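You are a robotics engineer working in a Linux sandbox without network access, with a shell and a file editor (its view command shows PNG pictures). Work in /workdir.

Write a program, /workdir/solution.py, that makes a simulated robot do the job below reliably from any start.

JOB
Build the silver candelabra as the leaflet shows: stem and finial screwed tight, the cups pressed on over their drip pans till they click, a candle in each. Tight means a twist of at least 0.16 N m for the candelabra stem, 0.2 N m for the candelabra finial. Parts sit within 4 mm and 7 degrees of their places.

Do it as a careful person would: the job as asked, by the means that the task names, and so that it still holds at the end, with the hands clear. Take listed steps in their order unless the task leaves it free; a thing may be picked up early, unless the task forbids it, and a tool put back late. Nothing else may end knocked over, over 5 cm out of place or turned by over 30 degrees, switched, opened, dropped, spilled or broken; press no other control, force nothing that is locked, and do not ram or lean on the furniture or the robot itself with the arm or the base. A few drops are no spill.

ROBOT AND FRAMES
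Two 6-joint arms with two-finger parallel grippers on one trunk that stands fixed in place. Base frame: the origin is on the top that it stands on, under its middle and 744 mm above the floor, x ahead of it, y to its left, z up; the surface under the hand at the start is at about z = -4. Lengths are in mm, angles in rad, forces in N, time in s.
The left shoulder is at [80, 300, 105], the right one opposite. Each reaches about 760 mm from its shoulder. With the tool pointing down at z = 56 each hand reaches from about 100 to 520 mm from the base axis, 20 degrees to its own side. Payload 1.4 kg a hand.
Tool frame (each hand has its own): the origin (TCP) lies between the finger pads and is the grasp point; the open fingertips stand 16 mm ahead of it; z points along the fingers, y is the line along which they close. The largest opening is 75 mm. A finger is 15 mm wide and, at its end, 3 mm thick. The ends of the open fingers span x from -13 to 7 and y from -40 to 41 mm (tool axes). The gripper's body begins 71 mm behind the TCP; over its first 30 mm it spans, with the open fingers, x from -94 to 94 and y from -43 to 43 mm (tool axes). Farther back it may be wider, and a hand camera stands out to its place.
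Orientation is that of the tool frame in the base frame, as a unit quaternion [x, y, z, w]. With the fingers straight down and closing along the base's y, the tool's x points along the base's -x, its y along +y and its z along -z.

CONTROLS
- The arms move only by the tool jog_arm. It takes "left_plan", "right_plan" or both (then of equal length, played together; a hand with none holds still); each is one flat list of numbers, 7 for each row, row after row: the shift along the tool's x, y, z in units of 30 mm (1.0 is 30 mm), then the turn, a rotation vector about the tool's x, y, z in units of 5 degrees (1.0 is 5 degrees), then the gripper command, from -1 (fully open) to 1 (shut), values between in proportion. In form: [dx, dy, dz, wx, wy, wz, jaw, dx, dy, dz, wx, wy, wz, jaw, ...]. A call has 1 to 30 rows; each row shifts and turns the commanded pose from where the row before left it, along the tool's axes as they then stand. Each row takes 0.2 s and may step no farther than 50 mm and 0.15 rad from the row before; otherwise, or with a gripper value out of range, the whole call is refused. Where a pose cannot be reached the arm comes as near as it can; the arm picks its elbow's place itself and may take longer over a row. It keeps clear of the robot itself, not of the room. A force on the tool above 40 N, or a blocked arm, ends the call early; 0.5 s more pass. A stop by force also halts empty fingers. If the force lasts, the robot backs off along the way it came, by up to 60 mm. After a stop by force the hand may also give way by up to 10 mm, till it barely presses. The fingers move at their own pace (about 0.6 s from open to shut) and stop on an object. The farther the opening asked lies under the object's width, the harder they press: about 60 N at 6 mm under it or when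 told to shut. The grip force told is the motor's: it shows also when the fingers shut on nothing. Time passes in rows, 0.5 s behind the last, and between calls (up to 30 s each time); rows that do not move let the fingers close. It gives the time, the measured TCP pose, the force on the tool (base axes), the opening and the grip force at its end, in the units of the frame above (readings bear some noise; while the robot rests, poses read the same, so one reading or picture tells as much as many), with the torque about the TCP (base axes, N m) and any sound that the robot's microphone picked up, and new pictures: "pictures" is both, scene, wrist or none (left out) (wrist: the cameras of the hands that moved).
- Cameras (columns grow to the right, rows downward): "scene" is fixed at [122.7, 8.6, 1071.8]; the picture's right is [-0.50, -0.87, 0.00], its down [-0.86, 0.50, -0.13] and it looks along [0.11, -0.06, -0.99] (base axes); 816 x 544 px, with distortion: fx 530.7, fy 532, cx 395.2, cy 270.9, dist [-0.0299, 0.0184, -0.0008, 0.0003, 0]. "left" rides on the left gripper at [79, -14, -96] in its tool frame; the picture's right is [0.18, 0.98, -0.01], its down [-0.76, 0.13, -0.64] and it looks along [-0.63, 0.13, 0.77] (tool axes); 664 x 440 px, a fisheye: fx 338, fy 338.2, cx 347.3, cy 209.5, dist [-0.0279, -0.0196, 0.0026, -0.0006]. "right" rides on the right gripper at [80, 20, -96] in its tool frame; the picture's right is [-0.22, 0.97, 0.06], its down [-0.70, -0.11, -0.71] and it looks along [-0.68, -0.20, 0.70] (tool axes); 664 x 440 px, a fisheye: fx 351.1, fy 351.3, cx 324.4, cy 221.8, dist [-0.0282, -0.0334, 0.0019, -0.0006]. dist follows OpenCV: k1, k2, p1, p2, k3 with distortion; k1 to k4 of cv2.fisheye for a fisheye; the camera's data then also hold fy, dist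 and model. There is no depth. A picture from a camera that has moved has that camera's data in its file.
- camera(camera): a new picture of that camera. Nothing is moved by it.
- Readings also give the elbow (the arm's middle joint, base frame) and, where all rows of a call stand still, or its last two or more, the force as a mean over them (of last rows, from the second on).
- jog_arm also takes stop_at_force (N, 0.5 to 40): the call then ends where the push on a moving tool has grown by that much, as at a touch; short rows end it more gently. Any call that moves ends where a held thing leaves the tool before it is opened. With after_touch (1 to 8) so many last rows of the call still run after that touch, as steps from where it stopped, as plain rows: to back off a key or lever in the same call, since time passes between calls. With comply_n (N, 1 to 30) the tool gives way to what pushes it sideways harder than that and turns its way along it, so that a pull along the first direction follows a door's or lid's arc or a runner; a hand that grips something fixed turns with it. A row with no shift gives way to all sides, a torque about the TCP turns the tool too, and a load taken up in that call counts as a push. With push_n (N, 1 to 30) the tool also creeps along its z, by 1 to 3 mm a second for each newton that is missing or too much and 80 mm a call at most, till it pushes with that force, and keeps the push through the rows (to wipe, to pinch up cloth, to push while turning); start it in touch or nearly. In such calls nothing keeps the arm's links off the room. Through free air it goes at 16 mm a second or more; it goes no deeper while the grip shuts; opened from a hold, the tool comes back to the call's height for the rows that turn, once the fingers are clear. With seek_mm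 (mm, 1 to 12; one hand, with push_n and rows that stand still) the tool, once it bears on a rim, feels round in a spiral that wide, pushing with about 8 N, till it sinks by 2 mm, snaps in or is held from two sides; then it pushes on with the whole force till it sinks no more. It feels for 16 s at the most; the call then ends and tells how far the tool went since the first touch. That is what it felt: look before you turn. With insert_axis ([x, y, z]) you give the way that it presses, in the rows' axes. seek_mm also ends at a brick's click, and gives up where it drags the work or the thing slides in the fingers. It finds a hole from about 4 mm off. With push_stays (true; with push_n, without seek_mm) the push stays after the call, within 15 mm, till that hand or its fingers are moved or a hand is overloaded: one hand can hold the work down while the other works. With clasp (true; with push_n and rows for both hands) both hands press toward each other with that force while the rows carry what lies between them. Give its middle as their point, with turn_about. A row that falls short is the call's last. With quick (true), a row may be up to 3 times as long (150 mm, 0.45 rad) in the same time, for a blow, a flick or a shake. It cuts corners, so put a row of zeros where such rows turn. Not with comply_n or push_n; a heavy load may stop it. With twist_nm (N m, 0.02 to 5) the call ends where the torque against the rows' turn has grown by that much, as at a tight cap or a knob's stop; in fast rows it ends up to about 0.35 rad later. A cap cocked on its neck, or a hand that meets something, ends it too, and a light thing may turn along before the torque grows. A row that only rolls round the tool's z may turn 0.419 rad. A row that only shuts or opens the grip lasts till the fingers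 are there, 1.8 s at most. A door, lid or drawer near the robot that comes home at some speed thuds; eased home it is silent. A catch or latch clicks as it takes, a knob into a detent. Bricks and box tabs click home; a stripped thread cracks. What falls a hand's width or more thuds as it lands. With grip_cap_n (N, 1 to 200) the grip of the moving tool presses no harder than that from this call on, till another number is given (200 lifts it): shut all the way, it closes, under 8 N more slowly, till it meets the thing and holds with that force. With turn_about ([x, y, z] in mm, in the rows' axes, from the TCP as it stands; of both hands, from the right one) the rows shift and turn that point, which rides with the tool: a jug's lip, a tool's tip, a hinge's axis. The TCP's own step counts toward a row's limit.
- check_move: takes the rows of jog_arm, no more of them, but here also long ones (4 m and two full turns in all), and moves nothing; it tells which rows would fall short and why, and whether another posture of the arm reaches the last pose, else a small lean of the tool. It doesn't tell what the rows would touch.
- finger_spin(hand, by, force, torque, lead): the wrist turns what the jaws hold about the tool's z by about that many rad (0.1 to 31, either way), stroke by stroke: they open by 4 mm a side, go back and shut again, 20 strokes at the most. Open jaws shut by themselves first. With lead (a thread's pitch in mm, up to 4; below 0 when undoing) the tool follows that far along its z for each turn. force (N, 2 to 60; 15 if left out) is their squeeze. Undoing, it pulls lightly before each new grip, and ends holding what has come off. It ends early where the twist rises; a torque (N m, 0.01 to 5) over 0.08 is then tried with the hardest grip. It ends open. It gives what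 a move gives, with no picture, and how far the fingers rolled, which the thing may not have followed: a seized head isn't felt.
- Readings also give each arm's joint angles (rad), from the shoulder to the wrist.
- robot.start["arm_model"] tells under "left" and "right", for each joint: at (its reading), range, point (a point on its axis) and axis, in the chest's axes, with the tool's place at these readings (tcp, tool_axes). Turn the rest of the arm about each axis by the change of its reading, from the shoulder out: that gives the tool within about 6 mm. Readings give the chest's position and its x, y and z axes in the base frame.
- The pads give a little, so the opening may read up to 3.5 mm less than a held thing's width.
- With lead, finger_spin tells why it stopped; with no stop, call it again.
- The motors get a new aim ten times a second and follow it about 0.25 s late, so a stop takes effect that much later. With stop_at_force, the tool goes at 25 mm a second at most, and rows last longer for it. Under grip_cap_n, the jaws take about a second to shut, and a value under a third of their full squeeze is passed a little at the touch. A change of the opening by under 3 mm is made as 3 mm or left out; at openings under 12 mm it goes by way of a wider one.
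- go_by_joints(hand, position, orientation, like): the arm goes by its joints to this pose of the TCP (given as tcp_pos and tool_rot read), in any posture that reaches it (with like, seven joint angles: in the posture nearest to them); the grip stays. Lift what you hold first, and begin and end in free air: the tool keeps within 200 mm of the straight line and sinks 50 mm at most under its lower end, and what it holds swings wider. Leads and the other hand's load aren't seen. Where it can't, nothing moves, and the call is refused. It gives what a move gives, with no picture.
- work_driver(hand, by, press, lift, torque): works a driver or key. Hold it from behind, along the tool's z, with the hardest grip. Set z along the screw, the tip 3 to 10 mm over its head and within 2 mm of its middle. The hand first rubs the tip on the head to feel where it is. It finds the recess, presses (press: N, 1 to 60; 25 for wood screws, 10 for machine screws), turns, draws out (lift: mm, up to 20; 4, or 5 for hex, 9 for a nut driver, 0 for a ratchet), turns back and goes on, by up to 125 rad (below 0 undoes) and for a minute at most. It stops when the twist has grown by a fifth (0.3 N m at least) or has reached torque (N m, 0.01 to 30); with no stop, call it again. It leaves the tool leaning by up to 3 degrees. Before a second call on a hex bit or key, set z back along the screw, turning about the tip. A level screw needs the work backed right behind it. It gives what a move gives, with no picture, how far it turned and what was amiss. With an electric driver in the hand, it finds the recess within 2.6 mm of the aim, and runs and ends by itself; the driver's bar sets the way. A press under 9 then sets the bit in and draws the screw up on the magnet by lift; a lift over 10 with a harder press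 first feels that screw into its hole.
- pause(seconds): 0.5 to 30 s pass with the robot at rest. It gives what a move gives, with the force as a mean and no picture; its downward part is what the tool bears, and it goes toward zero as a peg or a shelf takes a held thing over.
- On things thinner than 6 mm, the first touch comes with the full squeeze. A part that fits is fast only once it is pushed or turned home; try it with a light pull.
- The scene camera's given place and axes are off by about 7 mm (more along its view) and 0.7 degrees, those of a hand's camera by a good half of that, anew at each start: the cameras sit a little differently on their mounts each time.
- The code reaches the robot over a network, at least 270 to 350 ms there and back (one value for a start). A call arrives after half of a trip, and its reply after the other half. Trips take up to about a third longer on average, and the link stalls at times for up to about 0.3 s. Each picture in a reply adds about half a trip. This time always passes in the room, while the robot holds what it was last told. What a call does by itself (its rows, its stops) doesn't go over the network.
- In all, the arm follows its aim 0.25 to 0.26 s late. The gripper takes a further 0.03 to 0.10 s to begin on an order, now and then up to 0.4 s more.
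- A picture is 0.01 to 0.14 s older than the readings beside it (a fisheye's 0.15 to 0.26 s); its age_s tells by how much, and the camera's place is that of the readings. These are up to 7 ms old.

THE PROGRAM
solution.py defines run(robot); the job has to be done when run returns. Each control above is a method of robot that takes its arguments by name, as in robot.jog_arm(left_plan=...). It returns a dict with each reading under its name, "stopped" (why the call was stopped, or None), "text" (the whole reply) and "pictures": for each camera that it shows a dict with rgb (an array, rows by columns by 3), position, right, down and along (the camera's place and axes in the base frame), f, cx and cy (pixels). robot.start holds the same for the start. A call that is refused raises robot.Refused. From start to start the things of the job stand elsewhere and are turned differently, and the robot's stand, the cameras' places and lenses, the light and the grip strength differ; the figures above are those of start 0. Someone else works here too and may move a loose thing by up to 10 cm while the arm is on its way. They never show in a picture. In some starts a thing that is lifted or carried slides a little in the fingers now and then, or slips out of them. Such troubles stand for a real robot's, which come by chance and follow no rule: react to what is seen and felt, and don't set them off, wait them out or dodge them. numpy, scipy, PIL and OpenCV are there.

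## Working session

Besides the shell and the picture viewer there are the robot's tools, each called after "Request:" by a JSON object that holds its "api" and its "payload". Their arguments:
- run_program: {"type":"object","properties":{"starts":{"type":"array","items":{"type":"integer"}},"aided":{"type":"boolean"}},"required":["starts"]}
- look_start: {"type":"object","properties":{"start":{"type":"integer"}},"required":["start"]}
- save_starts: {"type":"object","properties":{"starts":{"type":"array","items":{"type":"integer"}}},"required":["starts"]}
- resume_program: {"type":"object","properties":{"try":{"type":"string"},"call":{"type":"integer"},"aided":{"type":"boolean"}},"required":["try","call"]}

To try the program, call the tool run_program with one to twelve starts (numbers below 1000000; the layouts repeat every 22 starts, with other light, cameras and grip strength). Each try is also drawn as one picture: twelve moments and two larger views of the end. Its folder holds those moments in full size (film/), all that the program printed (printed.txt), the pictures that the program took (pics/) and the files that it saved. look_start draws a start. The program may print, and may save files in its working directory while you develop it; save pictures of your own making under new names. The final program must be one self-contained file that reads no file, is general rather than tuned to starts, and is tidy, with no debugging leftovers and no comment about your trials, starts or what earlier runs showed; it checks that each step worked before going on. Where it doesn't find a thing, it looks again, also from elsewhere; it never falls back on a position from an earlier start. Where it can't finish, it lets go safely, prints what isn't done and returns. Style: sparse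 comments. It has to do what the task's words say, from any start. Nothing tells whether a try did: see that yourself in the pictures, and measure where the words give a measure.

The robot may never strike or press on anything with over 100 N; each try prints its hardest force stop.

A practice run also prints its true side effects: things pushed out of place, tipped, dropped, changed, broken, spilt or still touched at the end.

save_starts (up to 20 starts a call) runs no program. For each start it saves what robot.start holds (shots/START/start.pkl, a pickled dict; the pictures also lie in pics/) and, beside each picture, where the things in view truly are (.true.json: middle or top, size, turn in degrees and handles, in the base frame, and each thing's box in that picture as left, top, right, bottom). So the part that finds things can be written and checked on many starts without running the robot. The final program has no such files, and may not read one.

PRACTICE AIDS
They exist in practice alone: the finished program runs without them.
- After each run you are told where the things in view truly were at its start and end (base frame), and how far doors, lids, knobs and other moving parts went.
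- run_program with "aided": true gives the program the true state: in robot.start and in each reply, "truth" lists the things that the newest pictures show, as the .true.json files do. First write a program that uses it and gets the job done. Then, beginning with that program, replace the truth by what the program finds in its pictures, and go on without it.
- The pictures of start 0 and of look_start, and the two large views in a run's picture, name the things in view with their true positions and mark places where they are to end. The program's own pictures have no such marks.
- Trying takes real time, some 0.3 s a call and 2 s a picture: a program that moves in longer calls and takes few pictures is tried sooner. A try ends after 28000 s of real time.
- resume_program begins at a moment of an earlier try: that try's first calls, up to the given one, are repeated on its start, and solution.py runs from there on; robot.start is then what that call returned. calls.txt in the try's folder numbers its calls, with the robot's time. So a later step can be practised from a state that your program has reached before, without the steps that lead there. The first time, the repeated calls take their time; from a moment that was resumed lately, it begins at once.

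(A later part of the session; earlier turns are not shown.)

```bash
cd /workdir && cat src/00_head.py src/10_arm.py src/25_parts.py src/26_grasps.py src/40_robot.py
```

```text
"""Builds the candelabra: stem, hub, finial, arms, drip pans, cups, candles."""
import contextlib
import copy
import functools
import itertools

import cv2
import numpy as np
from scipy import ndimage
from scipy.optimize import lsq_linear
from scipy.spatial import ConvexHull
from scipy.spatial.transform import Rotation

DEG = np.pi / 180
UP = np.array([0.0, 0.0, 1.0])
SIDE = {"left": -1.0, "right": 1.0}


class Failed(Exception):
    """A step did not work out."""


class Lost(Failed):
    """A part is not where it was thought to be."""

    def __init__(self, part, where):
        super().__init__(f"the {part.kind} is gone")
        self.part, self.where = part, where


class Stuck(Exception):
    """The job cannot be finished."""


# ---------------------------------------------------------------- geometry

def first(option):
    return option[0]


def unit(v):
    v = np.asarray(v, float)
    return v / (np.linalg.norm(v, axis=-1, keepdims=True) + 1e-12)


def norm(v):
    return np.linalg.norm(v, axis=-1)


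def rotation(v):
    return Rotation.from_rotvec(v).as_matrix()


def rotvec(R):
    return Rotation.from_matrix(R).as_rotvec()


def about(axis, angle):
    """Rotation matrices about the x, y or z axis (0, 1, 2)."""
    angle = np.asarray(angle, float)
    i, j = (axis + 1) % 3, (axis + 2) % 3
    R = np.zeros(angle.shape + (3, 3))
    R[..., axis, axis] = 1
    R[..., i, i] = R[..., j, j] = np.cos(angle)
    R[..., j, i] = np.sin(angle)
    R[..., i, j] = -R[..., j, i]
    return R


def frame(R=np.eye(3), p=(0, 0, 0)):
    R, p = np.asarray(R, float), np.asarray(p, float)
    T = np.zeros(np.broadcast_shapes(R.shape[:-2], p.shape[:-1]) + (4, 4))
    T[..., :3, :3], T[..., :3, 3], T[..., 3, 3] = R, p, 1
    return T


def inv(T):
    R = np.swapaxes(T[..., :3, :3], -1, -2)
    return frame(R, -(R @ T[..., :3, 3:])[..., 0])


def apply(T, P):
    P = np.asarray(P, float)
    if P.ndim == 1:
        return T[..., :3, :3] @ P + T[..., :3, 3]
    return P @ np.swapaxes(T[..., :3, :3], -1, -2) + T[..., None, :3, 3]


def shifted(T, v):
    return frame(p=v) @ T


def turned(T, R, centre):
    return frame(R, centre - R @ centre) @ T


def between(a, b):
    """The smallest rotation that takes direction a to direction b."""
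    c = np.cross(a, b)
    return rotation(unit(c) * np.arctan2(norm(c), np.dot(a, b)))


def tilt(T):
    return np.arccos(np.clip(T[..., 2, 2], -1, 1))


def heading(v):
    return np.arctan2(v[..., 1], v[..., 0])


def wrap(a, period=2 * np.pi):
    return (a + period / 2) % period - period / 2


# ---------------------------------------------------------------- kinematics

LOW = np.array([-2.583, -1.536, 0.035, -1.536, 0.035, -2.059])
HIGH = np.array([3.019, 2.059, 3.054, 1.536, 3.107, 2.059])
FLIP = np.diag([-1.0, 1.0, -1.0])
TCP = np.array([44.0, 0.0, 166.3])


class Chain:
    def __init__(self, name):
        self.name, self.side = name, SIDE[name]
        self.base, self.root = np.array([60, -300 * self.side, 105]), np.eye(4)

    def links(self, q):
        """Frames of the upper arm, forearm, wrist and tool."""
        q, s, quarter = np.moveaxis(q, -1, 0), self.side, np.pi / 2
        upper = self.root @ frame(about(2, s * q[0]), self.base) @ frame(about(1, q[1]), (20, 0, 0))
        fore = upper @ frame(about(1, q[2] - quarter), (0, 0, 264))
        wrist = fore @ frame(about(1, q[3] - quarter), (245, 0, 60))
        R = about(0, s * (quarter - q[4])) @ about(2, -s * q[5]) @ FLIP
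        return upper, fore, wrist, wrist @ frame(R, R @ TCP - 74 * UP)

    def forward(self, q):
        return self.links(q)[-1]

    def inverse(self, T):
        """Joint angles for tool poses, NaN where they are too far away."""
        T = inv(self.root) @ T
        R = T[..., :3, :3]
        wrist = T[..., :3, 3] - R @ TCP - self.base
        turn = heading(wrist)
        M = about(2, -turn) @ R @ FLIP
        pitch = np.arctan2(M[..., 0, 2], M[..., 2, 2])
        r, z = norm(wrist[..., :2]) - 20 + 74 * np.sin(pitch), wrist[..., 2] + 74 * np.cos(pitch)
        a, b = 264, np.hypot(245, 60)
        cos = (r * r + z * z - a * a - b * b) / (2 * a * b)
        bend = np.arccos(np.where(np.abs(cos) <= 1, cos, np.nan))
        shoulder = np.arctan2(r, z) - np.arctan2(b * np.sin(bend), a + b * cos)
        elbow = bend - np.arctan2(245, 60)
        return np.stack([self.side * turn, shoulder, elbow + np.pi / 2, pitch - shoulder - elbow + np.pi / 2,
                         np.pi / 2 + self.side * np.arcsin(np.clip(M[..., 1, 2], -1, 1)),
                         -self.side * np.arctan2(M[..., 1, 0], M[..., 1, 1])], -1)

    def jacobian(self, q, point=(0, 0, 0)):
        """Shift of a point of the tool, and the tool's turn, for each joint."""
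        T, moved = self.forward(q), self.forward(q + 1e-5 * np.eye(6))
        return np.c_[apply(moved, point) - apply(T, point), rotvec(moved[:, :3, :3] @ T[:3, :3].T)] / 1e-5


def play(q):
    """How far the joints are from their limits."""
    return np.nan_to_num(np.minimum(q - LOW, HIGH - q).min(-1), nan=-1)


def outreach(q):
    """How far the wrist is ahead of the first joint's axis."""
    fore = q[..., 1] + q[..., 2]
    return 20 + 264 * np.sin(q[..., 1]) + 245 * np.sin(fore) - 60 * np.cos(fore) + 74 * np.sin(fore + q[..., 3])


def difference(a, b, point=(0, 0, 0)):
    """The shift of a point and the turn that lead from pose a to pose b."""
    return np.r_[apply(b, point) - apply(a, point), rotvec(b[:3, :3] @ a[:3, :3].T)]


def straight(a, b, steps):
    """Poses from a to b, without a."""
    t = np.linspace(0, 1, steps + 1)[1:, None]
    return frame(rotation(t * rotvec(b[:3, :3] @ a[:3, :3].T)) @ a[:3, :3], a[:3, 3] + t * (b - a)[:3, 3])


def hub_outline():
    quarter = np.vstack([[[28, -7.4], [28, 7.4]], arc(14.2, 31.4, 58.6, 4)])
    turns = [about(2, k * np.pi / 2)[:2, :2].T for k in range(4)]
    holes = [square(3.9, SOCKET_RADIUS)[::-1] @ t for t in turns]
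    return [np.vstack([quarter @ t for t in turns]), arc(7, 345, 0, 24), *holes]


def pegs(xs, y, top):
    return [lathe([(0, 8), (3.5, 8), (3.5, top), (0, top)], x, y, 4) for x in xs]


SOCKET_RADIUS, ARM_SPAN = 20.5, 75.0
SHAPES = {
    "foot": Shape(lathe([(0, 0), (69.5, 0), (69, 6.9), (64, 10), (57.5, 15.1), (34.5, 20.2), (21, 29), (17, 34),
                         (3.5, 34), (3.5, 46.5), (2.5, 47.5), (0, 47.5)], step=2)),
    "stem": Shape(lathe([(3.8, 12), (3.8, 0), (16, 0), (16, 14), (10.3, 22), (14.2, 34), (14.2, 56), (9, 70.8),
                         (12.4, 79), (12.4, 85), (6.6, 85), (6.6, 103.7), (3.5, 103.7), (3.5, 117.5), (2.5, 118.5),
                         (0, 118.5)])),
    "hub": Shape(prism(hub_outline(), 0, 22)),
    "finial": Shape(lathe([(3.8, 12), (3.8, 0), (11.1, 0), (11.1, 13.7), (7.3, 20), (13.2, 33), (13.2, 45.7),
                           (4.2, 56.2), (5.3, 62.4), (0, 68.5)])),
    "arm": Shape(prism([square(3.5)], -19.8, 1), prism([square(5.7)], 0, 6.1),
                 tube([(0, 4), (3, 16.6), (11, 22.8), (22, 20.8), (30.6, 9.2), (42.2, -5), (55.8, -9.1),
                       (68.4, -4.1), (ARM_SPAN, 5.6), (ARM_SPAN, 15)], 3.6),
                 lathe([(0, 12.7), (3.6, 12.7), (10.9, 20.4), (10.9, 23.5), (3.6, 23.5), (3.6, 38.7), (3, 39.7),
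                        (0, 39.7)], ARM_SPAN)),
    "pan": Shape(lathe([(4.2, 2.3), (4.2, 0), (10, 0), (26, 5.3), (26, 11.4), (24.7, 11.4), (24.7, 5.7), (10, 2.3),
                        (4.2, 2.3), (4.2, 2.2)])),
    "cup": Shape(lathe([(0, 0), (9.4, 0), (9.3, 3.6), (8.1, 6.6), (8.4, 11), (13.5, 17.2), (13.5, 35.1), (14.1, 38),
                        (11.4, 38), (10.5, 36), (10.5, 20), (0, 20)])),
    "candle": Shape(lathe([(0, 0), (10, 0), (10, 82), (2.5, 94), (0.8, 94), (0.8, 102), (0, 102)])),
    "pan tray": Shape(slab(324, -114, 114, 0, 8), slab(274, -93, -59, 8, 26), *pegs((-120, -40, 40, 120), 0, 16)),
    "arm tray": Shape(slab(324, -114, 114, 0, 8), slab(260, 30, 39, 8, 18), slab(260, 79, 99, 8, 28),
                      *pegs((-112, 112), -70, 16)),
    "plate": Shape(slab(84, -114, 114, 0, 22)),
    "mast": Shape(lathe([(0, 0), (57, 0), (57, 20), (30, 40), (30, 500), (0, 500)], step=8)),
}
WEIGHT = {"foot": 20, "stem": 3.6, "hub": 1.3, "finial": 1.6, "arm": 0.8, "pan": 0.4, "cup": 0.7, "candle": 0.25}
BALANCE = {"stem": (0, 0, 45), "finial": (0, 0, 31), "arm": (42, 0, 10)}


class Part:
    seat, fast, merit, examined, moves, presses = None, False, 0.0, False, 0, 0

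    def __init__(self, kind, pose, shape=None):
        self.kind, self.shape, self.weight = kind, shape or SHAPES[kind], WEIGHT.get(kind)
        self.pose, self.balance = pose, np.array(BALANCE.get(kind, self.shape.centre), float)
        self.placed = kind == "foot"

    @property
    def pose(self):
        return self.body[1]

    @pose.setter
    def pose(self, pose):
        self.body, self.centre, skin = (self.shape, pose), apply(pose, self.shape.centre), apply(pose, self.shape.sparse)
        self.top, self.breadth = skin[:, 2].max() + 3, norm((skin - self.centre)[:, :2]).max() + 3


# ---------------------------------------------------------------- ways to take hold

def across(lean, sink=None):
    """The tool gripping a rod that runs up the z axis, leaning so many degrees from straight above.

    The fingertips pass the rod's middle by sink mm."""
    R = about(1, lean * DEG) @ FLIP
    if sink is None:
        return frame(R) @ frame(p=(1, 0, -7))
    corner = R @ np.array([[7.5, 0, 16], [-6, 0, 16]]).T
    side = np.sign(lean)
    return frame(R, (-side * (sink + (side * corner[0]).min()), 0, -(R @ [0, 0, 16 - sink])[2]))


class Grasps:
    """Tool poses in the part's frame, by kind of hold and by the part's symmetry.

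    Makeshift holds serve only to get a part out of a tight spot."""

    def __init__(self, holds, makeshift, turns, force=200, spare=9):
        poses, self.width, self.cost = (np.array(a) for a in zip(*holds, *makeshift))
        self.poses = frame(about(2, np.arange(turns) * 2 * np.pi / turns)) @ poses[:, None]
        self.proper, self.force = np.arange(len(poses)) < len(holds), force
        self.opening = np.minimum(self.width + 2 * np.where(self.proper, spare, 5), 75)


def round_holds(height, width, leans, sink=None):
    return [(shifted(across(s * lean, sink if lean > 48 else None), height * UP), width, (lean / 60) ** 2)
            for lean in leans for s in (-1, 1)]


def pinches(*spots, sinks=(3.5, 7)):
    """Holds by the fingertips from all round. A spot is a middle, the turn of the closing line, a width and a cost."""
    return [(frame(R @ about(1, spin * DEG), middle) @ frame(p=(0, 0, sink - 16)), width, cost + 3 / sink)
            for middle, R, width, cost in spots for spin in range(0, 360, 9) for sink in sinks]


def waists(*spots):
    return pinches(*[(height * UP, np.eye(3), width, cost) for height, width, cost in spots])


def arm_holds():
    holds = []
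    for x, z, slope, cost in ((30, 9.9, -52, 0), (37, 1.3, -51, 0.1), (49, -7, -17, 0.4), (62, -6.6, 22, 0.8)):
        station = frame(about(1, (90 - slope) * DEG), (x, 0, z))
        for roll, lean, sink in itertools.product((0, 45, 78, 90, 102, 135), (60, 75, 90, 105, 120), (3.5, 5.5)):
            for half, s in itertools.product((0, 180), (-1, 1)):
                pose = station @ frame(about(2, (roll + half) * DEG)) @ across(s * lean, sink)
                holds.append((pose, 7.2, cost + 0.4 * (5.5 - sink) + 0.3 * abs(lean - 90) / 30))
    return holds


def arm_pinches():
    stations = ((0, -11, 0), (14, 22.3, 100), (34, 5, 141), (49, -7, 107), (62, -6.6, 68), (ARM_SPAN, 9, 0), (ARM_SPAN, 33, 0))
    return pinches(*[((x, 0, z), about(1, slope * DEG) @ about(2, s * roll * DEG), 7.2, 1) for x, z, slope in stations
                     for roll in (10, 40, 65, 90, 115, 140, 170) for s in (-1, 1)], sinks=(3,))


def pan_holds():
    return [(pose, width, cost + fee) for height, fee in ((8.5, 0), (12.5, 1.5))
            for pose, width, cost in round_holds(height, 52, (5, 12, 19, 26, 33, 40))]


def end_to_end(length):
    return [(frame(about(0, s * np.pi / 2), length / 2 * UP) @ frame(p=-7 * UP), length, 2) for s in (-1, 1)]


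LEANS = (20, 30, 40, 53, 57, 61, 66, 72, 80, 90)
GRASPS = {
    "stem": Grasps(round_holds(45, 28.4, LEANS, 11), waists((40, 28.4, 0.2), (50, 28.4, 0.2), (59, 28.4, 2), (72, 24, 3), (20, 29, 3)), 24),
    "hub": Grasps(round_holds(13, 55.6, (5, 15, 25, 35, 45)),
                  waists((14, 55.6, 0)) + pinches(((21, 0, 13), np.eye(3), 14.8, 1)), 4),
    "finial": Grasps(round_holds(40, 26, LEANS, 10), waists((39, 26, 0), (7, 22, 1.5)), 24),
    "arm": Grasps(arm_holds(), arm_pinches(), 1, spare=6),
    "pan": Grasps(pan_holds(), waists((8.5, 52, 0)), 24, force=25, spare=7),
    "cup": Grasps(round_holds(29, 27, LEANS, 10), waists((26, 27, 0)) + end_to_end(38), 24),
    "candle": Grasps(round_holds(62, 20, LEANS, 7), waists((30, 20, 0.3), (55, 20, 0), (76, 20, 0.3)), 24, force=15),
}


# ---------------------------------------------------------------- moving a soft arm

STIFFNESS = np.array([80, 80, 80, 10, 10, 10]) * 1000.0
FRICTION = np.array([0.33, 1.0, 0.9, 0.75, 0.7, 0.55]) * DEG
SLACK = np.array([0.16, 0.05, 0.05, 0.09, 0.15, 0.23]) * DEG
FLEX = np.array([0, 0.06, 0, 0.5, 0.3, 0]) * DEG / 1000
SCATTER = np.array([0.08, 0.25, 0.25, 0.2, 0.2, 0.15]) * DEG
SUBSETS = np.array(list(itertools.product((0, 1), repeat=6)))
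HAND_WEIGHT, HAND_CENTRE = 10.8, (-31, 0, -112)


class Arm(Chain):
    """Paths are given in true joint angles; the aim is set ahead of them by friction and load."""

    def __init__(self, name, robot):
        super().__init__(name)
        self.robot, self.other, self.cast = robot, None, np.zeros(3, np.float32)
        self.part, self.hold, self.width, self.next_postures, self.sounds = None, None, 0.0, [], ""
        self.read(robot.start)
        self.aim, self.drive, self.bias, self.aim_known = self.reading.copy(), np.zeros(6), np.zeros((2, 6)), True
        self.offset, self.flex, self.jaw, self.grip_cap = np.zeros(6), FLEX, 75.0, 200
        self.correction = np.zeros(3)
        self.mount = inv(self.forward(self.reading)) @ View(robot.start["pictures"][name]).pose

    def read(self, reply):
        self.reply = reply
        self.reading = np.delete(reply[self.name + "_joint angles"], 2)
        self.opening = reply[self.name + "_opening"]
        self.force = np.array(reply.get(self.name + "_mean force", reply[self.name + "_ft_force"]))
        self.torque = np.array(reply[self.name + "_ft_torque"])
        self.sounds += str(reply.get("heard") or "")

    def correct(self, error):
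        """Takes the hand to be that much off where the joints put it, while it stays about here."""
        self.root, self.correction = shifted(self.root, error), self.correction + error

    def check_hold(self):
        if self.part is not None and self.opening < max(0.4 * self.width, self.width - 17):
            part, self.part = self.part, None
            raise Lost(part, self.pose()[:3, 3])

    def load(self, q):
        if self.part is None:
            return np.zeros(6)
        return -self.part.weight * self.jacobian(q, apply(self.hold, self.part.balance))[:, 2]

    def bend(self, q):
        return self.flex * (self.load(q) - HAND_WEIGHT * self.jacobian(q, HAND_CENTRE)[:, 2])

    def joints(self):
        wound = np.clip((self.aim - self.reading) / (0.5 * DEG), -1, 1)
        return self.reading + self.offset + self.bend(self.reading) - SLACK * wound

    def pose(self):
        return self.forward(self.joints())

    def aim_for(self, q, drive, push=0.0, point=(0, 0, 0)):
        torque = -self.load(q) - push * self.jacobian(q, point)[:, 2]
        lead = torque / STIFFNESS + drive * FRICTION + ((1 - drive) * self.bias[0] + (1 + drive) * self.bias[1]) / 2
        return q - self.offset - self.bend(q) + lead + SLACK * np.clip(lead / (0.5 * DEG), -1, 1)

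    def send(self, aims, rest=2, **options):
        """Plays the aims, one row each unless the step is too long for that."""
        path = [self.aim]
        for aim in np.clip(np.reshape(aims, (-1, 6)), LOW - 0.01, HIGH + 0.01):
            if not np.abs(self.inverse(self.forward(aim)) - aim).max() < 1e-3:
                raise Failed("the pose is out of reach")
            step = inv(self.forward(path[-1])) @ self.forward(aim)
            count = int(max(norm(step[:3, 3]) / 46, norm(rotvec(step[:3, :3])) / 0.138)) + 1
            path += list(np.linspace(path[-1], aim, count + 1)[1:])
        path = np.array(path + path[-1:] * rest)
        T = self.forward(path)
        steps = inv(T[:-1]) @ T[1:]
        rows = columns(steps[:, :3, 3] / 30, rotvec(steps[:, :3, :3]) / (5 * DEG), [1 - self.jaw / 37.5]).round(9)
        for start in range(0, len(rows), 30):
            last = min(start + 30, len(rows))
            plan = {self.name + "_plan": rows[start:last].ravel().tolist()}
            self.read(self.robot.jog_arm(**plan, **(options if last == len(rows) else {})))
            self.aim = path[last]
            trouble = self.reply["stopped"] or next((v for k, v in self.reply.items() if "out of reach" in k), None)
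            if trouble:
                self.aim, self.drive, self.aim_known = self.reading.copy(), np.zeros(6), False
            self.check_hold()
            if trouble:
                raise Failed(f"the {self.name} arm stopped: {trouble}")

    def follow(self, path, push=0.0, point=(0, 0, 0), rest=2, **options):
        if play(np.asarray(path) - self.offset).min() < -0.1:
            raise Failed("the path is out of reach")
        aims = []
        for before, q, force in zip([self.joints(), *path], path, np.broadcast_to(push, len(path))):
            self.drive = np.clip(self.drive + (q - before) / (0.1 * DEG), -1, 1)
            aims.append(self.aim_for(q, self.drive, force, point))
        self.send(aims, rest, **options)

    def towards(self, poses, point=(0, 0, 0)):
        """Joint path through the poses; where a joint is at its end, the tool leans about its point instead."""
        path, scale = [self.joints()], np.array([1, 1, 1, 25, 25, 25])
        low, high = np.maximum(LOW + self.offset + 0.02, [-9, -9, 0.3, -9, -9, -9]), HIGH + self.offset - 0.02
        for goal, q in zip(poses, self.inverse(np.array(poses))):
            if not np.all((low < q) & (q < high)):
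                q = path[-1]
                for _ in range(4):
                    error = difference(self.forward(q), goal, point) * scale
                    rates = np.vstack([(self.jacobian(q, point) * scale).T, 5 * np.eye(6)])
                    q = q + lsq_linear(rates, np.r_[error, 0 * q], (low - q, high - q)).x
            path.append(q)
        return path[1:]

    def line(self, goal, pace=12.0, start=None, point=(0, 0, 0)):
        """Joint path along a straight line, in rows of about that many mm."""
        start = self.pose() if start is None else start
        shift, turn = norm(difference(start, goal).reshape(2, 3))
        return self.towards(straight(start, goal, int(max(shift, 200 * turn) / pace) + 1), point)

    def rows_through(self, corners):
        """A joint path through the corners, cut into rows that slow down at both ends."""
        if not np.isfinite(corners).all():
            raise Failed("the path is out of reach")
        Q = np.vstack([corners[:1]] + [np.linspace(a, b, 30)[1:] for a, b in zip(corners, corners[1:])])
        T = self.forward(Q)
        steps = inv(T[:-1]) @ T[1:]
        length = np.max([norm(steps[:, :3, 3]) / 40, norm(rotvec(steps[:, :3, :3])) / 0.125,
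                         np.abs(np.diff(Q, axis=0)).max(1) / 0.16], axis=0)
        s = np.r_[0, np.cumsum(length + 1e-9)]
        pace = np.r_[0.5, np.ones(int(s[-1])), 0.6, 0.25]
        at = np.cumsum(pace) / pace.sum() * s[-1]
        return list(np.stack([np.interp(at, s, q) for q in Q.T], 1))

    def learn(self, wanted, stuck=False):
        """After a move through free air, adapts the lead of each joint in the direction it went."""
        change = 0.6 * (wanted - self.joints()) + 0.3 * DEG * self.drive * stuck
        self.bias = np.clip(self.bias + change * [self.drive < -0.9, self.drive > 0.9], -1.5 * DEG, 1.5 * DEG)

    def trim(self, goal, point=(0, 0, 0), tolerance=(1, 1, 2, 2, 2, 2.5), tries=5):
        """Brings a point of the tool within so many mm and degrees, moving as few joints as will do."""
        scale = np.array(tolerance) * [1, 1, 1, DEG, DEG, DEG]
        goal = self.forward(self.towards([goal], point)[0])
        for _ in range(tries):
            q, error = self.joints(), difference(self.pose(), goal, point) / scale
            parts = self.jacobian(q, point) / scale * SUBSETS[..., None]
            steps = np.linalg.solve(parts @ parts.swapaxes(1, 2) + 30 * np.eye(6), (parts @ error)[..., None])
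            misses = norm((steps * parts).sum(1) - error) ** 2 + ((SCATTER[:, None] * parts) ** 2).sum((1, 2))
            step = steps[misses.argmin(), :, 0]
            if norm(error) < 1 or not step.any():
                return
            self.drive, before = np.where(step == 0, 0.4 * self.drive, np.sign(step)), self.reading
            self.send([self.aim_for(q + step, self.drive)], rest=2)
            self.learn(q + step, np.abs(self.reading - before) < 0.03 * DEG)

    def relax(self):
        self.drive = np.zeros(6)
        self.send([self.aim_for(self.joints(), self.drive)], 1)

    def grip(self, opening, force=None, rest=1):
        self.jaw = float(np.clip(opening, 0, 75))
        options = {} if force in (None, self.grip_cap) else {"grip_cap_n": force}
        self.grip_cap = force or self.grip_cap
        self.send([], rest, **options)

    def settle(self):
        """Rows are relative and their sum drifts; this tells the arm its aim outright."""
        T = inv(self.root) @ self.forward(self.aim)
        try:
            self.read(self.robot.go_by_joints(
                hand=self.name, position=T[:3, 3].tolist(), like=np.insert(self.aim, 2, 0).tolist(),
                orientation=Rotation.from_matrix(T[:3, :3]).as_quat().tolist()))
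            self.aim_known = True
        except self.robot.Refused:
            self.send([], 2)
```

```bash
cd /workdir && cat src/50_room.py src/70_hands.py
```

```text
# ---------------------------------------------------------------- keeping clear

def finger_points():
    points = []
    for z in (16, 11, 5, -2, -9, -16, -24, -33, -43, -54):
        edge = np.interp(-z, [-16, -5, 2, 15, 30, 40, 47], [-6, -13, -18, -32, -50, -70, -94])
        for x in np.linspace(edge, 7.5, int((7.5 - edge) / (9.5 - 0.2 * z)) + 2):
            points += [(x, 0, z), (x, min(8.6 - 0.35 * z, 26), z)]
    return np.array(points)


def beads(a, b, count, radius):
    return columns(np.linspace(a, b, count), [radius])


FINGER_POINTS = finger_points()
STAND = np.vstack([beads((60, y - 80, 30), (60, y + 80, 30), 5, 45) for y in (-300, 300)] + [(-20, 0, 60, 70)])
PARKED = np.array([-0.7, -0.35, 1.8, 0.95, np.pi / 2, 0])


def arm_balls(arm, q):
    """Centres and radii of balls that cover the arm, the hand and its camera."""
    camera = (88, 17 * arm.side, -106)
    by_link = ([beads((0, -16, z), (0, 16, z), 2, 31) for z in np.linspace(0, 264, 8)],
               [beads((50, 0, 55), (245, 0, 60), 6, 36)],
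               [beads((50, 0, -74), (78, 0, -74), 2, 35), beads((40, 0, -25), (40, 0, -25), 1, 30)],
               [beads((-44, 0, -95), (-44, 0, -175), 4, 32), beads(camera, camera, 1, 20),
                beads((0, 0, -110), camera, 5, 9)] + [beads((-84, y, -74), (-3, y, -74), 5, 12) for y in (-33, 0, 33)])
    by_link = [np.vstack(balls) for balls in by_link]
    return (np.concatenate([apply(T, balls[:, :3]) for T, balls in zip(arm.links(q), by_link)], -2),
            np.concatenate([balls[:, 3] for balls in by_link]))


def elbow_room(arm, Q, opening, now=False):
    """How far the arm is from where the robot stops it for its own sake, in units of 8 mm."""
    def body(arm, Q, opening):
        corners = FINGER_CORNERS[[1, 5, 7]] + np.broadcast_to(opening, len(Q))[:, None, None] * [0, 0.5, 0]
        corners = np.hstack([corners, corners[:, :2].mean(1, keepdims=True)])
        balls, radii = arm_balls(arm, Q)
        return np.hstack([balls, apply(arm.forward(Q), np.hstack([corners, corners * [1, -1, 1]]))]), np.r_[radii, [6] * 8]

    other, least = arm.other, np.inf
    postures = np.array([other.joints(), *other.next_postures] if now else [PARKED])
    (mine, radii), theirs = body(arm, Q, opening), body(other, postures, other.opening if now else 14)[0].reshape(-1, 3)
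    wide = np.tile(radii + np.where(np.arange(len(radii)) < 22, 26, 10), len(postures))
    for centres, radius, start in ((theirs, wide, 8), (mine[:, :14], radii[:14] + 7, 22), (STAND[:, :3], STAND[:, 3], 16)):
        A, B = mine[:, start:], np.swapaxes(centres, -1, -2)
        squares = (A * A).sum(-1, keepdims=True) - 2 * A @ B + (B * B).sum(-2, keepdims=True)
        least = np.minimum(least, ((np.sqrt(np.abs(squares)) - radius).min(-1) - radii[start:]).min(-1))
    return least / 8


def robot_in(view):
    """The robot's own bodies as they stood for that view."""
    arm, other = view.arm, view.arm.other
    balls, radii = arm_balls(arm, view.joints[0])
    return [*hand_bodies(view.pose @ inv(arm.mount), view.openings[0]), (Balls(balls[:14], radii[:14]), np.eye(4)),
            *hand_bodies(other.forward(view.joints[1]), view.openings[1]),
            (Balls(*arm_balls(other, view.joints[1])), np.eye(4))]


class Room:
    """The table, the parts on it, and all else as a map of heights."""
    CELL, CORNER, SIZE = 8.0, np.array([-120.0, -920.0]), (124, 214)

    def __init__(self, arms):
        self.arms, self.parts, self.fixtures, self.rng = arms, [], [Part("mast", np.eye(4))], np.random.default_rng(1)
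        ahead = table_grid(self.CELL, 0)[..., 0]
        self.set_map(0.0, np.where(ahead > 540, 300, 112) * (ahead > 60))

    def set_map(self, table, heights):
        self.table, self.heights = table, heights
        solid = (np.arange(48) + 0.5) * self.CELL < heights[..., None]
        solid[0, 0, 0] = True
        self.gap = np.float32(ndimage.distance_transform_edt(~solid) - 0.5 * ndimage.distance_transform_edt(solid)) * self.CELL

    @contextlib.contextmanager
    def imagining(self, parts):
        real, self.parts = self.parts, parts
        try:
            yield
        finally:
            self.parts = real

    def cells(self, P):
        at = ((P - [*self.CORNER, self.table]) / self.CELL).astype(int)
        return tuple(np.moveaxis(np.clip(at, 0, np.array(self.gap.shape) - 1), -1, 0))

    def distance(self, P, reach, parts):
        """Distance from points to the nearest thing; beyond their reach it may be too large."""
        d = np.minimum(self.gap[self.cells(P)], P[..., 2] - self.table)
        bottom = P[..., 2] - reach
        at = np.nonzero(bottom < max((p.top for p in parts), default=0))
        order = np.argsort(bottom[at])
        at = tuple(a[order] for a in at)
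        X, bottom, reach, least = P[at], bottom[at], np.broadcast_to(reach, d.shape)[at], d[at]
        for part in parts:
            offset = X[:np.searchsorted(bottom, part.top)] - part.centre
            near = np.nonzero(offset[:, 0] ** 2 + offset[:, 1] ** 2 < (part.breadth + reach[:len(offset)]) ** 2)[0]
            if len(near):
                least[near] = np.minimum(least[near], part.shape.distance((X[near] - part.pose[:3, 3]) @ part.pose[:3, :3]))
        d[at] = least
        return d

    def clearance(self, arm, Q, opening, parts=None, now=False):
        """Room around the arm in each posture, in units of what is needed; under 0 it touches.

        Unless it is for now, the hand is empty and the other arm parked."""
        parts = [p for p in self.parts if p is not arm.part] if parts is None else parts
        tool = arm.forward(Q)
        finger = FINGER_POINTS + np.broadcast_to(opening, len(Q))[:, None, None] * [0, 0.5, 0]
        balls, radii = arm_balls(arm, Q)
        points = [balls[:, 8:], apply(tool, finger), apply(tool, finger * [1, -1, 1])]
        need = [np.where(radii[8:] > 30, 10, 6), *[1 + 0.06 * norm(FINGER_POINTS - 16 * UP)] * 2]
        if now and arm.part is not None:
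            points.append(apply(tool @ arm.hold, arm.part.shape.sparse[::3]))
            need.append(np.full(points[-1].shape[1], 6))
        P, need = np.concatenate(points, 1), np.concatenate(need)
        size = np.r_[radii[8:], np.zeros(len(need) - len(radii[8:]))]
        d = self.distance(P, size + 5 * need, parts + self.fixtures)
        return np.minimum(((d - size) / need).min(1), elbow_room(arm, Q, opening, now))

    def route(self, arm, goal, tried=0):
        """Corners of a joint path to the goal."""
        start, rng = arm.joints(), np.random.default_rng(tried)
        if play(goal) < 0:
            raise Failed("the goal is out of reach")
        opening = max(arm.opening, arm.jaw)
        ends = self.clearance(arm, np.array([start, goal]), opening, now=True)

        def shortfall(corners):
            Q = np.vstack([np.linspace(a, b, int(np.abs((a - b) * [2, 2, 2, 1, 1, 1]).max() / 0.08) + 2)
                           for a, b in zip(corners, corners[1:])])
            wanted = np.minimum(ends[0] + 8 * norm(Q - start), ends[1] + 8 * norm(Q - goal)) - 0.5
            folded = outreach(Q).min() < min(25, *outreach(Q[[0, -1]])) - 8
            return np.max(np.minimum(wanted, 3) - self.clearance(arm, Q, opening, now=True)) + 9 * folded

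        best = (shortfall([start, goal]) if not tried else np.inf, [start, goal])
        for attempt in range(150):
            if best[0] <= attempt / 100:
                break
            shares = np.array([[0.5]] if attempt % 2 else [[0.15], [0.85]])
            vias = start + shares * (goal - start)
            vias += min(1, 0.2 + attempt / 40) * (rng.normal(0, 0.35, vias.shape) + [0, -0.5, -0.15, 0, 0, 0])
            vias = np.clip(vias, np.maximum(LOW + 0.1, [-9, -0.6, 0.5, -9, -9, -9]), HIGH - 0.1)
            corners = [start, *vias, goal]
            if np.abs(arm.inverse(arm.forward(vias)) - vias).max() < 1e-3:
                best = min(best, (shortfall(corners), corners), key=first)
        if best[0] > 2.7:
            raise Failed("there is no clear way")
        return np.array(best[1])

    def viewpoints(self, arm, focus, rate, near=165, far=340, now=True):
        """Clear postures whose camera has the focus in view, best first, and their costs."""
        count = 5000
        Q = self.rng.uniform([-0.8, 0.2, 1.5, -0.3, 0.6, -1.8], [0.8, 0.2, 1.5, 2.2, 2.54, 1.8], (count, 6))
        Q[:, 0] += arm.side * heading(focus - arm.base)
        R = (arm.forward(Q) @ arm.mount)[:, :3, :3]
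        ray = unit(self.rng.uniform([-0.45, -0.42, 1], [0.45, -0.15, 1], (count, 3)))
        eyes = focus - (R @ ray[..., None])[..., 0] * self.rng.uniform(near, far, (count, 1))
        Q = arm.inverse(frame(R, eyes) @ inv(arm.mount))
        Q, eyes = Q[strain(Q) < 5], eyes[strain(Q) < 5]
        cost = rate(eyes) + strain(Q) + 0.1 * norm(Q - arm.joints())
        best = np.argsort(cost)[:300]
        Q, eyes, cost = Q[best], eyes[best], cost[best]
        room = self.clearance(arm, Q, arm.opening, now=now) if len(Q) else cost
        cost = cost + 0.3 * np.maximum(5 - room, 0)
        best = np.argsort(np.where(room > 2.9, cost, np.inf))[:(room > 2.9).sum()]
        return Q[best], eyes[best], cost[best]


# ---------------------------------------------------------------- choosing holds

BACK, HOPELESS = frame(p=(0, 0, -45)), 40
HAND_PROFILE = np.array([(7.5, 16), (-6, 16), (-94, -47), (-76, -180), (105, -95)])


def strain(q, margin=0.0):
    """The cost of postures near the joints' ends or stretched out."""
    stretched = np.maximum(0.62 - q[..., 2], 0) / 0.2 + np.maximum(np.abs(q[..., 4] - np.pi / 2) - 0.9, 0) / 0.3
    cramped = np.maximum(0.25 + margin - play(q), 0) / (0.25 - margin)
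    folded = np.maximum(60 - outreach(q), 0) / 25
    return np.where((play(q) > 0.04) & (folded < 1.5), cramped ** 2 + stretched ** 2 + folded ** 2, np.inf)


def crowding(clearance):
    return np.maximum(2.5 - clearance, 0) ** 2 / 3 + 8 * np.maximum(0.3 - clearance, 0)


def hold_costs(room, arm, part, pose, lift, wanted=slice(None), holds=None, roughly=False, margin=0.0):
    """What it costs this arm to have the part at that pose in each grasp, and to come and go."""
    grasps = GRASPS[part.kind]
    opening, itself = np.array([0 if arm.part is None else arm.opening + 12]), []
    if holds is None:
        holds, opening, itself = grasps.poses[wanted], grasps.opening[wanted], [Part(part.kind, pose)]
    tool = pose @ holds
    lowest = tool[..., 2, 3] + (tool[..., 2, ::2] @ HAND_PROFILE.T).min(-1) - np.abs(tool[..., 2, 1]) * opening[:, None] / 2
    at = (tool[..., 2, 2] < 0.2) & (lowest > room.table - 3)
    Q, cost = np.zeros((3, *at.shape, 6)), np.full(at.shape, np.inf)
    Q[:, at] = arm.inverse(np.stack([tool[at], tool[at] @ BACK, shifted(tool[at], lift)]))
    cost[at] = strain(Q[:, at], margin).max(0) + (tool[at][:, 2, 1] / 0.4) ** 2 * (0.6 < tilt(pose) < 2.5)
    if roughly:
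        return cost + crowding(lowest - room.table)
    others = [p for p in room.parts if p is not part and norm(p.centre - pose[:3, 3]) < 450]
    for q, parts in ((Q[0], others + itself), (Q[1], others), (Q[2], others)):
        places = np.argwhere(cost < HOPELESS)
        for start in range(0, len(places), 100):
            at = tuple(places[start:start + 100].T)
            cost[at] += crowding(room.clearance(arm, q[at], opening[at[0]], parts))
    return np.where(cost < HOPELESS, cost, np.inf)


def lift_for(part):
    """How far a part goes straight up before it is free."""
    return 35 if tilt(part.pose) < 0.5 and (part.kind in ("arm", "candle") or part.centre[2] > 70) else 14


# ---------------------------------------------------------------- looking round

LOOKOUTS = ((-0.1, 1.75, 1.44, 2.1, -1.88), (0.12, 1.27, 1.35, 1.05, 1.95),
            (-0.3, 1.66, 1.43, 1.44, 0.15), (0.1, 1.35, 1.43, 1.25, -0.7))
SWEEP = {"left": np.linspace(1.2, -0.8, 12), "right": np.linspace(1.2, -1.5, 16)}


class Eyes:
    def __init__(self, robot):
        self.arms = [Arm(name, robot) for name in SIDE]
        self.arms[0].other, self.arms[1].other = self.arms[::-1]
        self.room, self.ground, self.doubt = Room(self.arms), None, None

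    def look(self, arm):
        arm.send([], 1, pictures="wrist")
        view = View(arm.reply["pictures"][arm.name])
        view.arm, view.pose = arm, arm.pose() @ arm.mount
        view.joints, view.openings = [arm.joints(), arm.other.joints()], [arm.opening, arm.other.opening]
        view.clutter = robot_in(view)
        return view

    def move(self, arm, q):
        arm.correct(-arm.correction)
        for tried in range(3):
            if not arm.aim_known:
                arm.settle()
            try:
                path = arm.rows_through(self.room.route(arm, q, tried))
                arm.bias *= np.exp(-2 * norm(q - arm.joints()))
                arm.follow(path, rest=0)
                arm.settle()
                return arm.learn(q)
            except Lost:
                raise
            except Failed:
                if tried == 2:
                    raise

    def reach(self, arm, tool):
        arm.correct(-arm.correction)
        self.move(arm, arm.inverse(tool))

    def park(self, arm):
        arm.next_postures = arm.other.next_postures = []
        if np.abs(arm.joints() - PARKED).max() > 0.1:
            self.move(arm, PARKED)
        if arm.part is None and arm.jaw != 14:
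            arm.grip(14, 200)

    def sweep(self):
        views = []
        for arm in self.arms:
            self.park(arm)
        for arm in self.arms:
            for k, turn in enumerate(SWEEP[arm.name]):
                q = np.r_[turn, LOOKOUTS[k % 4]]
                if self.room.clearance(arm, q[None], arm.opening, now=True)[0] > 1.5:
                    with contextlib.suppress(Failed):
                        self.move(arm, q)
                        views.append(self.look(arm))
            self.park(arm)
        return views

    def peek(self, point, count=2, near=200, steep=0.9):
        """Views of a point from near by, from above and from different sides."""
        views = []

        def rate(eyes):
            way = unit(eyes - point)
            alike = sum(np.maximum(0.6 - norm(way - unit(v.eye - point)), 0) for v in views)
            line = point + (eyes - point)[:, None] * np.linspace(0.12, 0.7, 12)[:, None]
            blocked = (self.room.distance(line, 20, self.room.parts + self.room.fixtures) < 10).any(1)
            return norm(eyes - point) / 150 + 4 * np.maximum(np.abs(steep - way[:, 2]) - 0.1, 0) + 4 * alike + 2 * blocked

        for _ in range(count):
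            options = []
            for arm in self.arms:
                if norm(point - arm.base) < 950:
                    Q, _, cost = self.room.viewpoints(arm, point, rate, near, near + 260, now=False)
                    options += [(c, arm, q) for c, q in zip(cost[:1], Q)]
            if options:
                _, arm, q = min(options, key=first)
                with contextlib.suppress(Failed):
                    self.park(arm.other)
                    self.move(arm, q)
                    views.append(self.ground.register(self.look(arm)))
        return views

    def built(self):
        return [p for p in self.room.parts if p.placed]

    def missing(self):
        return {kind: count - sum(p.kind == kind for p in self.room.parts) for kind, count in NEEDED.items()}

    def explore(self):
        room, views = self.room, self.sweep()
        self.ground = ground = Ground(self.arms, views, calibrate(self.arms, views))
        spots = table_grid(STEP, 0)[..., :2]
        from_arms, from_trays = (np.min([norm(spots - p[:2]) for p in points], 0) for points in (
            [a.base for a in self.arms], [np.array([300, -150]), *(p.centre for p in ground.trays)]))
        self.doubt = np.float32(0.4 * grown(ground.covered([], 190), -10) + 0.3 * footprint(ground.mats, -20) + ~grown(ground.top, 20)
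                                + np.maximum(from_arms - 620, 0) / 600 + np.maximum(from_trays - 380, 0) / 400)
        room.fixtures, chart = ground.fixtures, Chart(ground, views)
        room.parts, unsure = chart.search(NEEDED, room.fixtures, self.doubt)
        room.set_map(ground.table, ground.heights(room.parts + unsure))
        self.seek(chart, [p.centre for p in unsure if self.missing()[p.kind]], self.doubt, 14)
        room.set_map(ground.table, ground.heights(room.parts))

    def seek(self, chart, hints, doubt, patience):
        """Has a closer look at the likeliest spots till nothing is missing."""
        room, spots = self.room, table_grid(STEP, 0)[..., :2]
        seen, chart.bodies = np.zeros(doubt.shape, bool), [p.body for p in room.parts if p.top > room.table + 60]
        for _ in range(patience):
            if not any(self.missing().values()):
                break
            hints = [h for h in hints if not seen[map_cell(h)] and all(norm(h - p.centre) > 20 for p in room.parts)]
            promise = chart.glints(room.parts + room.fixtures, doubt) + 0.35 * np.exp(-blur(chart.sums[1, ..., 3], 8) / 0.3)
            spot = hints.pop(0)[:2] if hints else spots.reshape(-1, 2)[np.argmax(promise - 2 * seen)]
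            for view in self.peek(np.r_[spot, room.table + 15]):
                chart.add(view)
            away = norm(spots - spot)
            seen |= away < 60
            room.parts += chart.search(self.missing(), room.parts + room.fixtures, np.minimum(doubt, 0.1) + (away > 130), 14)[0]

    def examine(self, part):
        """Has a closer look at a loose part."""
        chart, part.examined = Chart(self.ground, []), True
        chart.views = self.peek(part.centre, 3)
        if chart.views and chart.merit(part, [p for p in self.room.parts + self.room.fixtures if p is not part]) < 0.95:
            raise Lost(part, part.centre)

    def find_again(self, where):
        """Looks for what is missing: round that point, then all over the table."""
        room, chart = self.room, Chart(self.ground, [], [p.body for p in self.room.parts if p.placed])
        for view in self.peek(np.r_[where[:2], room.table + 15], 3, 270):
            chart.add(view)
        doubt = self.doubt + np.maximum(norm(table_grid(STEP, 0)[..., :2] - where[:2]) - 130, 0) / 500
        for patience in (2, 12):
            found, unsure = chart.search(self.missing(), room.parts + room.fixtures, doubt, 40)
            room.parts += found
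            self.seek(chart, [p.centre for p in unsure if self.missing()[p.kind]], doubt, patience)
            if patience == 12 or not any(self.missing().values()):
                return
            doubt = self.doubt
            for view in self.sweep():
                chart.add(self.ground.register(view))


# ---------------------------------------------------------------- handling parts

SLIPS = np.array([(0, 15, 0), (0, 32, 0), (0, 52, 0), (18, 0, 0), (0, 0, 18), (13, 0, 13), (13, 0, -13)])


class Hands(Eyes):
    def neighbours(self, *parts):
        return [p.body for p in self.room.parts + self.room.fixtures if p not in parts and gaps(parts[0], p).min() < 120]

    def pick(self, arm, part, grasp):
        grasps = GRASPS[part.kind]
        self.park(arm.other)
        arm.jaw = grasps.opening[grasp[0]]
        self.reach(arm, part.pose @ grasps.poses[grasp] @ BACK)
        view = self.look(arm)
        pose, score = fit([view], *part.body, freedom([3.5, 3.5, 1.2], [1.5, 1.5, 4]), self.neighbours(part))
        if score < 0.8 * PLAIN[part.kind]:
            raise Lost(part, part.centre)
        arm.correct(part.centre - apply(pose, part.shape.centre))
        part.pose = shifted(pose, arm.correction)
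        tool = part.pose @ grasps.poses[grasp]
        arm.follow(arm.line(tool @ frame(p=-22 * UP), 8) + arm.line(tool, 6, tool @ frame(p=-22 * UP)), rest=1)
        arm.trim(tool, (0, 0, 10), (2, 2, 1.5, 3, 3, 3), 2)
        arm.grip(0, grasps.force, rest=3)
        if not 0.85 * grasps.width[grasp[0]] - 2 < arm.opening < grasps.width[grasp[0]] + 5:
            self.let_go(arm, grasps.opening[grasp[0]])
            raise Lost(part, part.centre)
        arm.part, arm.hold, arm.width = part, inv(arm.pose()) @ part.pose, arm.opening
        arm.hold[1, 3] -= apply(arm.hold, grasps.poses[grasp][:3, 3])[1]
        part.placed, part.seat = False, None
        lifted = shifted(arm.pose(), lift_for(part) * UP)
        arm.follow(arm.line(lifted, 7) + (arm.line(tool @ BACK, 12, lifted) if lift_for(part) < 20 else []))
        self.find_hold(arm, [self.look(arm)], 2)

    def find_hold(self, arm, views, doubt=1.0):
        """Sees how the part sits between the fingers; if it may have slid, tries more widely."""
        part, tool = arm.part, arm.pose()

        def attempt(hold, doubt, handicap):
            free = doubt * freedom([1.2, 0.6, 1.2], np.array([1.2, 2, 1.2]), tool[:3, :3])
            if len(views) > 1:
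                free = np.c_[free, np.r_[2.5 * unit(tool[:3, 3] - views[0].eye), 0, 0, 0]]
            pose, score = fit(views, part.shape, tool @ hold, free, [p.body for p in self.built()], apply(inv(hold), 8 * UP))
            return score / (handicap + (norm(difference(tool @ arm.hold, pose)[3:]) / 1.3) ** 2), inv(tool) @ pose

        score, hold = attempt(arm.hold, min(doubt, 0.7) if part.kind == "pan" else doubt, 1)
        turns = SLIPS if part.kind == "arm" else SLIPS[:3]
        for size in (DEG, DEG / 2) if score < 0.32 else ():
            score, hold = max((score, hold), *(attempt(turned(hold, rotation(size * turn), 8 * UP), 3, 1.1)
                                               for turn in [0 * UP, *turns, *-turns]), key=first)
        if score > 0.6 * PLAIN[part.kind]:
            arm.hold = hold
        part.pose = tool @ arm.hold

    def let_go(self, arm, opening=None):
        opening = opening or arm.opening + (10 if arm.opening < 12 else 16)
        arm.part = None
        arm.relax()
        arm.grip(opening)
        arm.follow(arm.line(arm.pose() @ BACK, 9))

    def turn_for(self, arm, pose, lift=30 * UP, extra=lambda tools: 0, roughly=False):
        """Picks, of the part's equal turns, the one in which the arm best brings it to that pose."""
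        count = GRASPS[arm.part.kind].poses.shape[1]
        holds = frame(about(2, np.arange(count) * 2 * np.pi / count)) @ inv(arm.hold)
        cost = hold_costs(self.room, arm, arm.part, pose, lift, holds=holds[None], roughly=roughly)[0] + extra(pose @ holds)
        arm.hold = inv(holds[cost.argmin()])
        return cost.min()

    def put_down(self, arm, pose):
        part = arm.part
        self.reach(arm, shifted(pose, 30 * UP) @ inv(arm.hold))
        self.find_hold(arm, [self.look(arm)])
        tool = pose @ inv(arm.hold)
        arm.follow(arm.line(shifted(tool, 7 * UP), 6))
        arm.trim(shifted(tool, 7 * UP), tolerance=(6, 6, 3, 2, 2, 2), tries=2)
        path = arm.line(shifted(arm.pose(), (tool[2, 3] - 2 - arm.pose()[2, 3]) * UP), 2.5)
        arm.follow(path, np.linspace(0, 1 + part.weight, len(path)))
        part.pose = shifted(pose, (arm.pose() - tool)[:3, 3] * [1, 1, 0])
        self.let_go(arm)
        pose, score = fit([self.look(arm)], *part.body, freedom([5, 5, 1], [2, 2, 8]), self.neighbours(part))
        part.pose = shifted(pose, (self.room.table - apply(pose, part.shape.sparse)[:, 2].min()) * UP)
        part.moves += 1
        if score < PLAIN[part.kind]:
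            raise Lost(part, part.centre)
```

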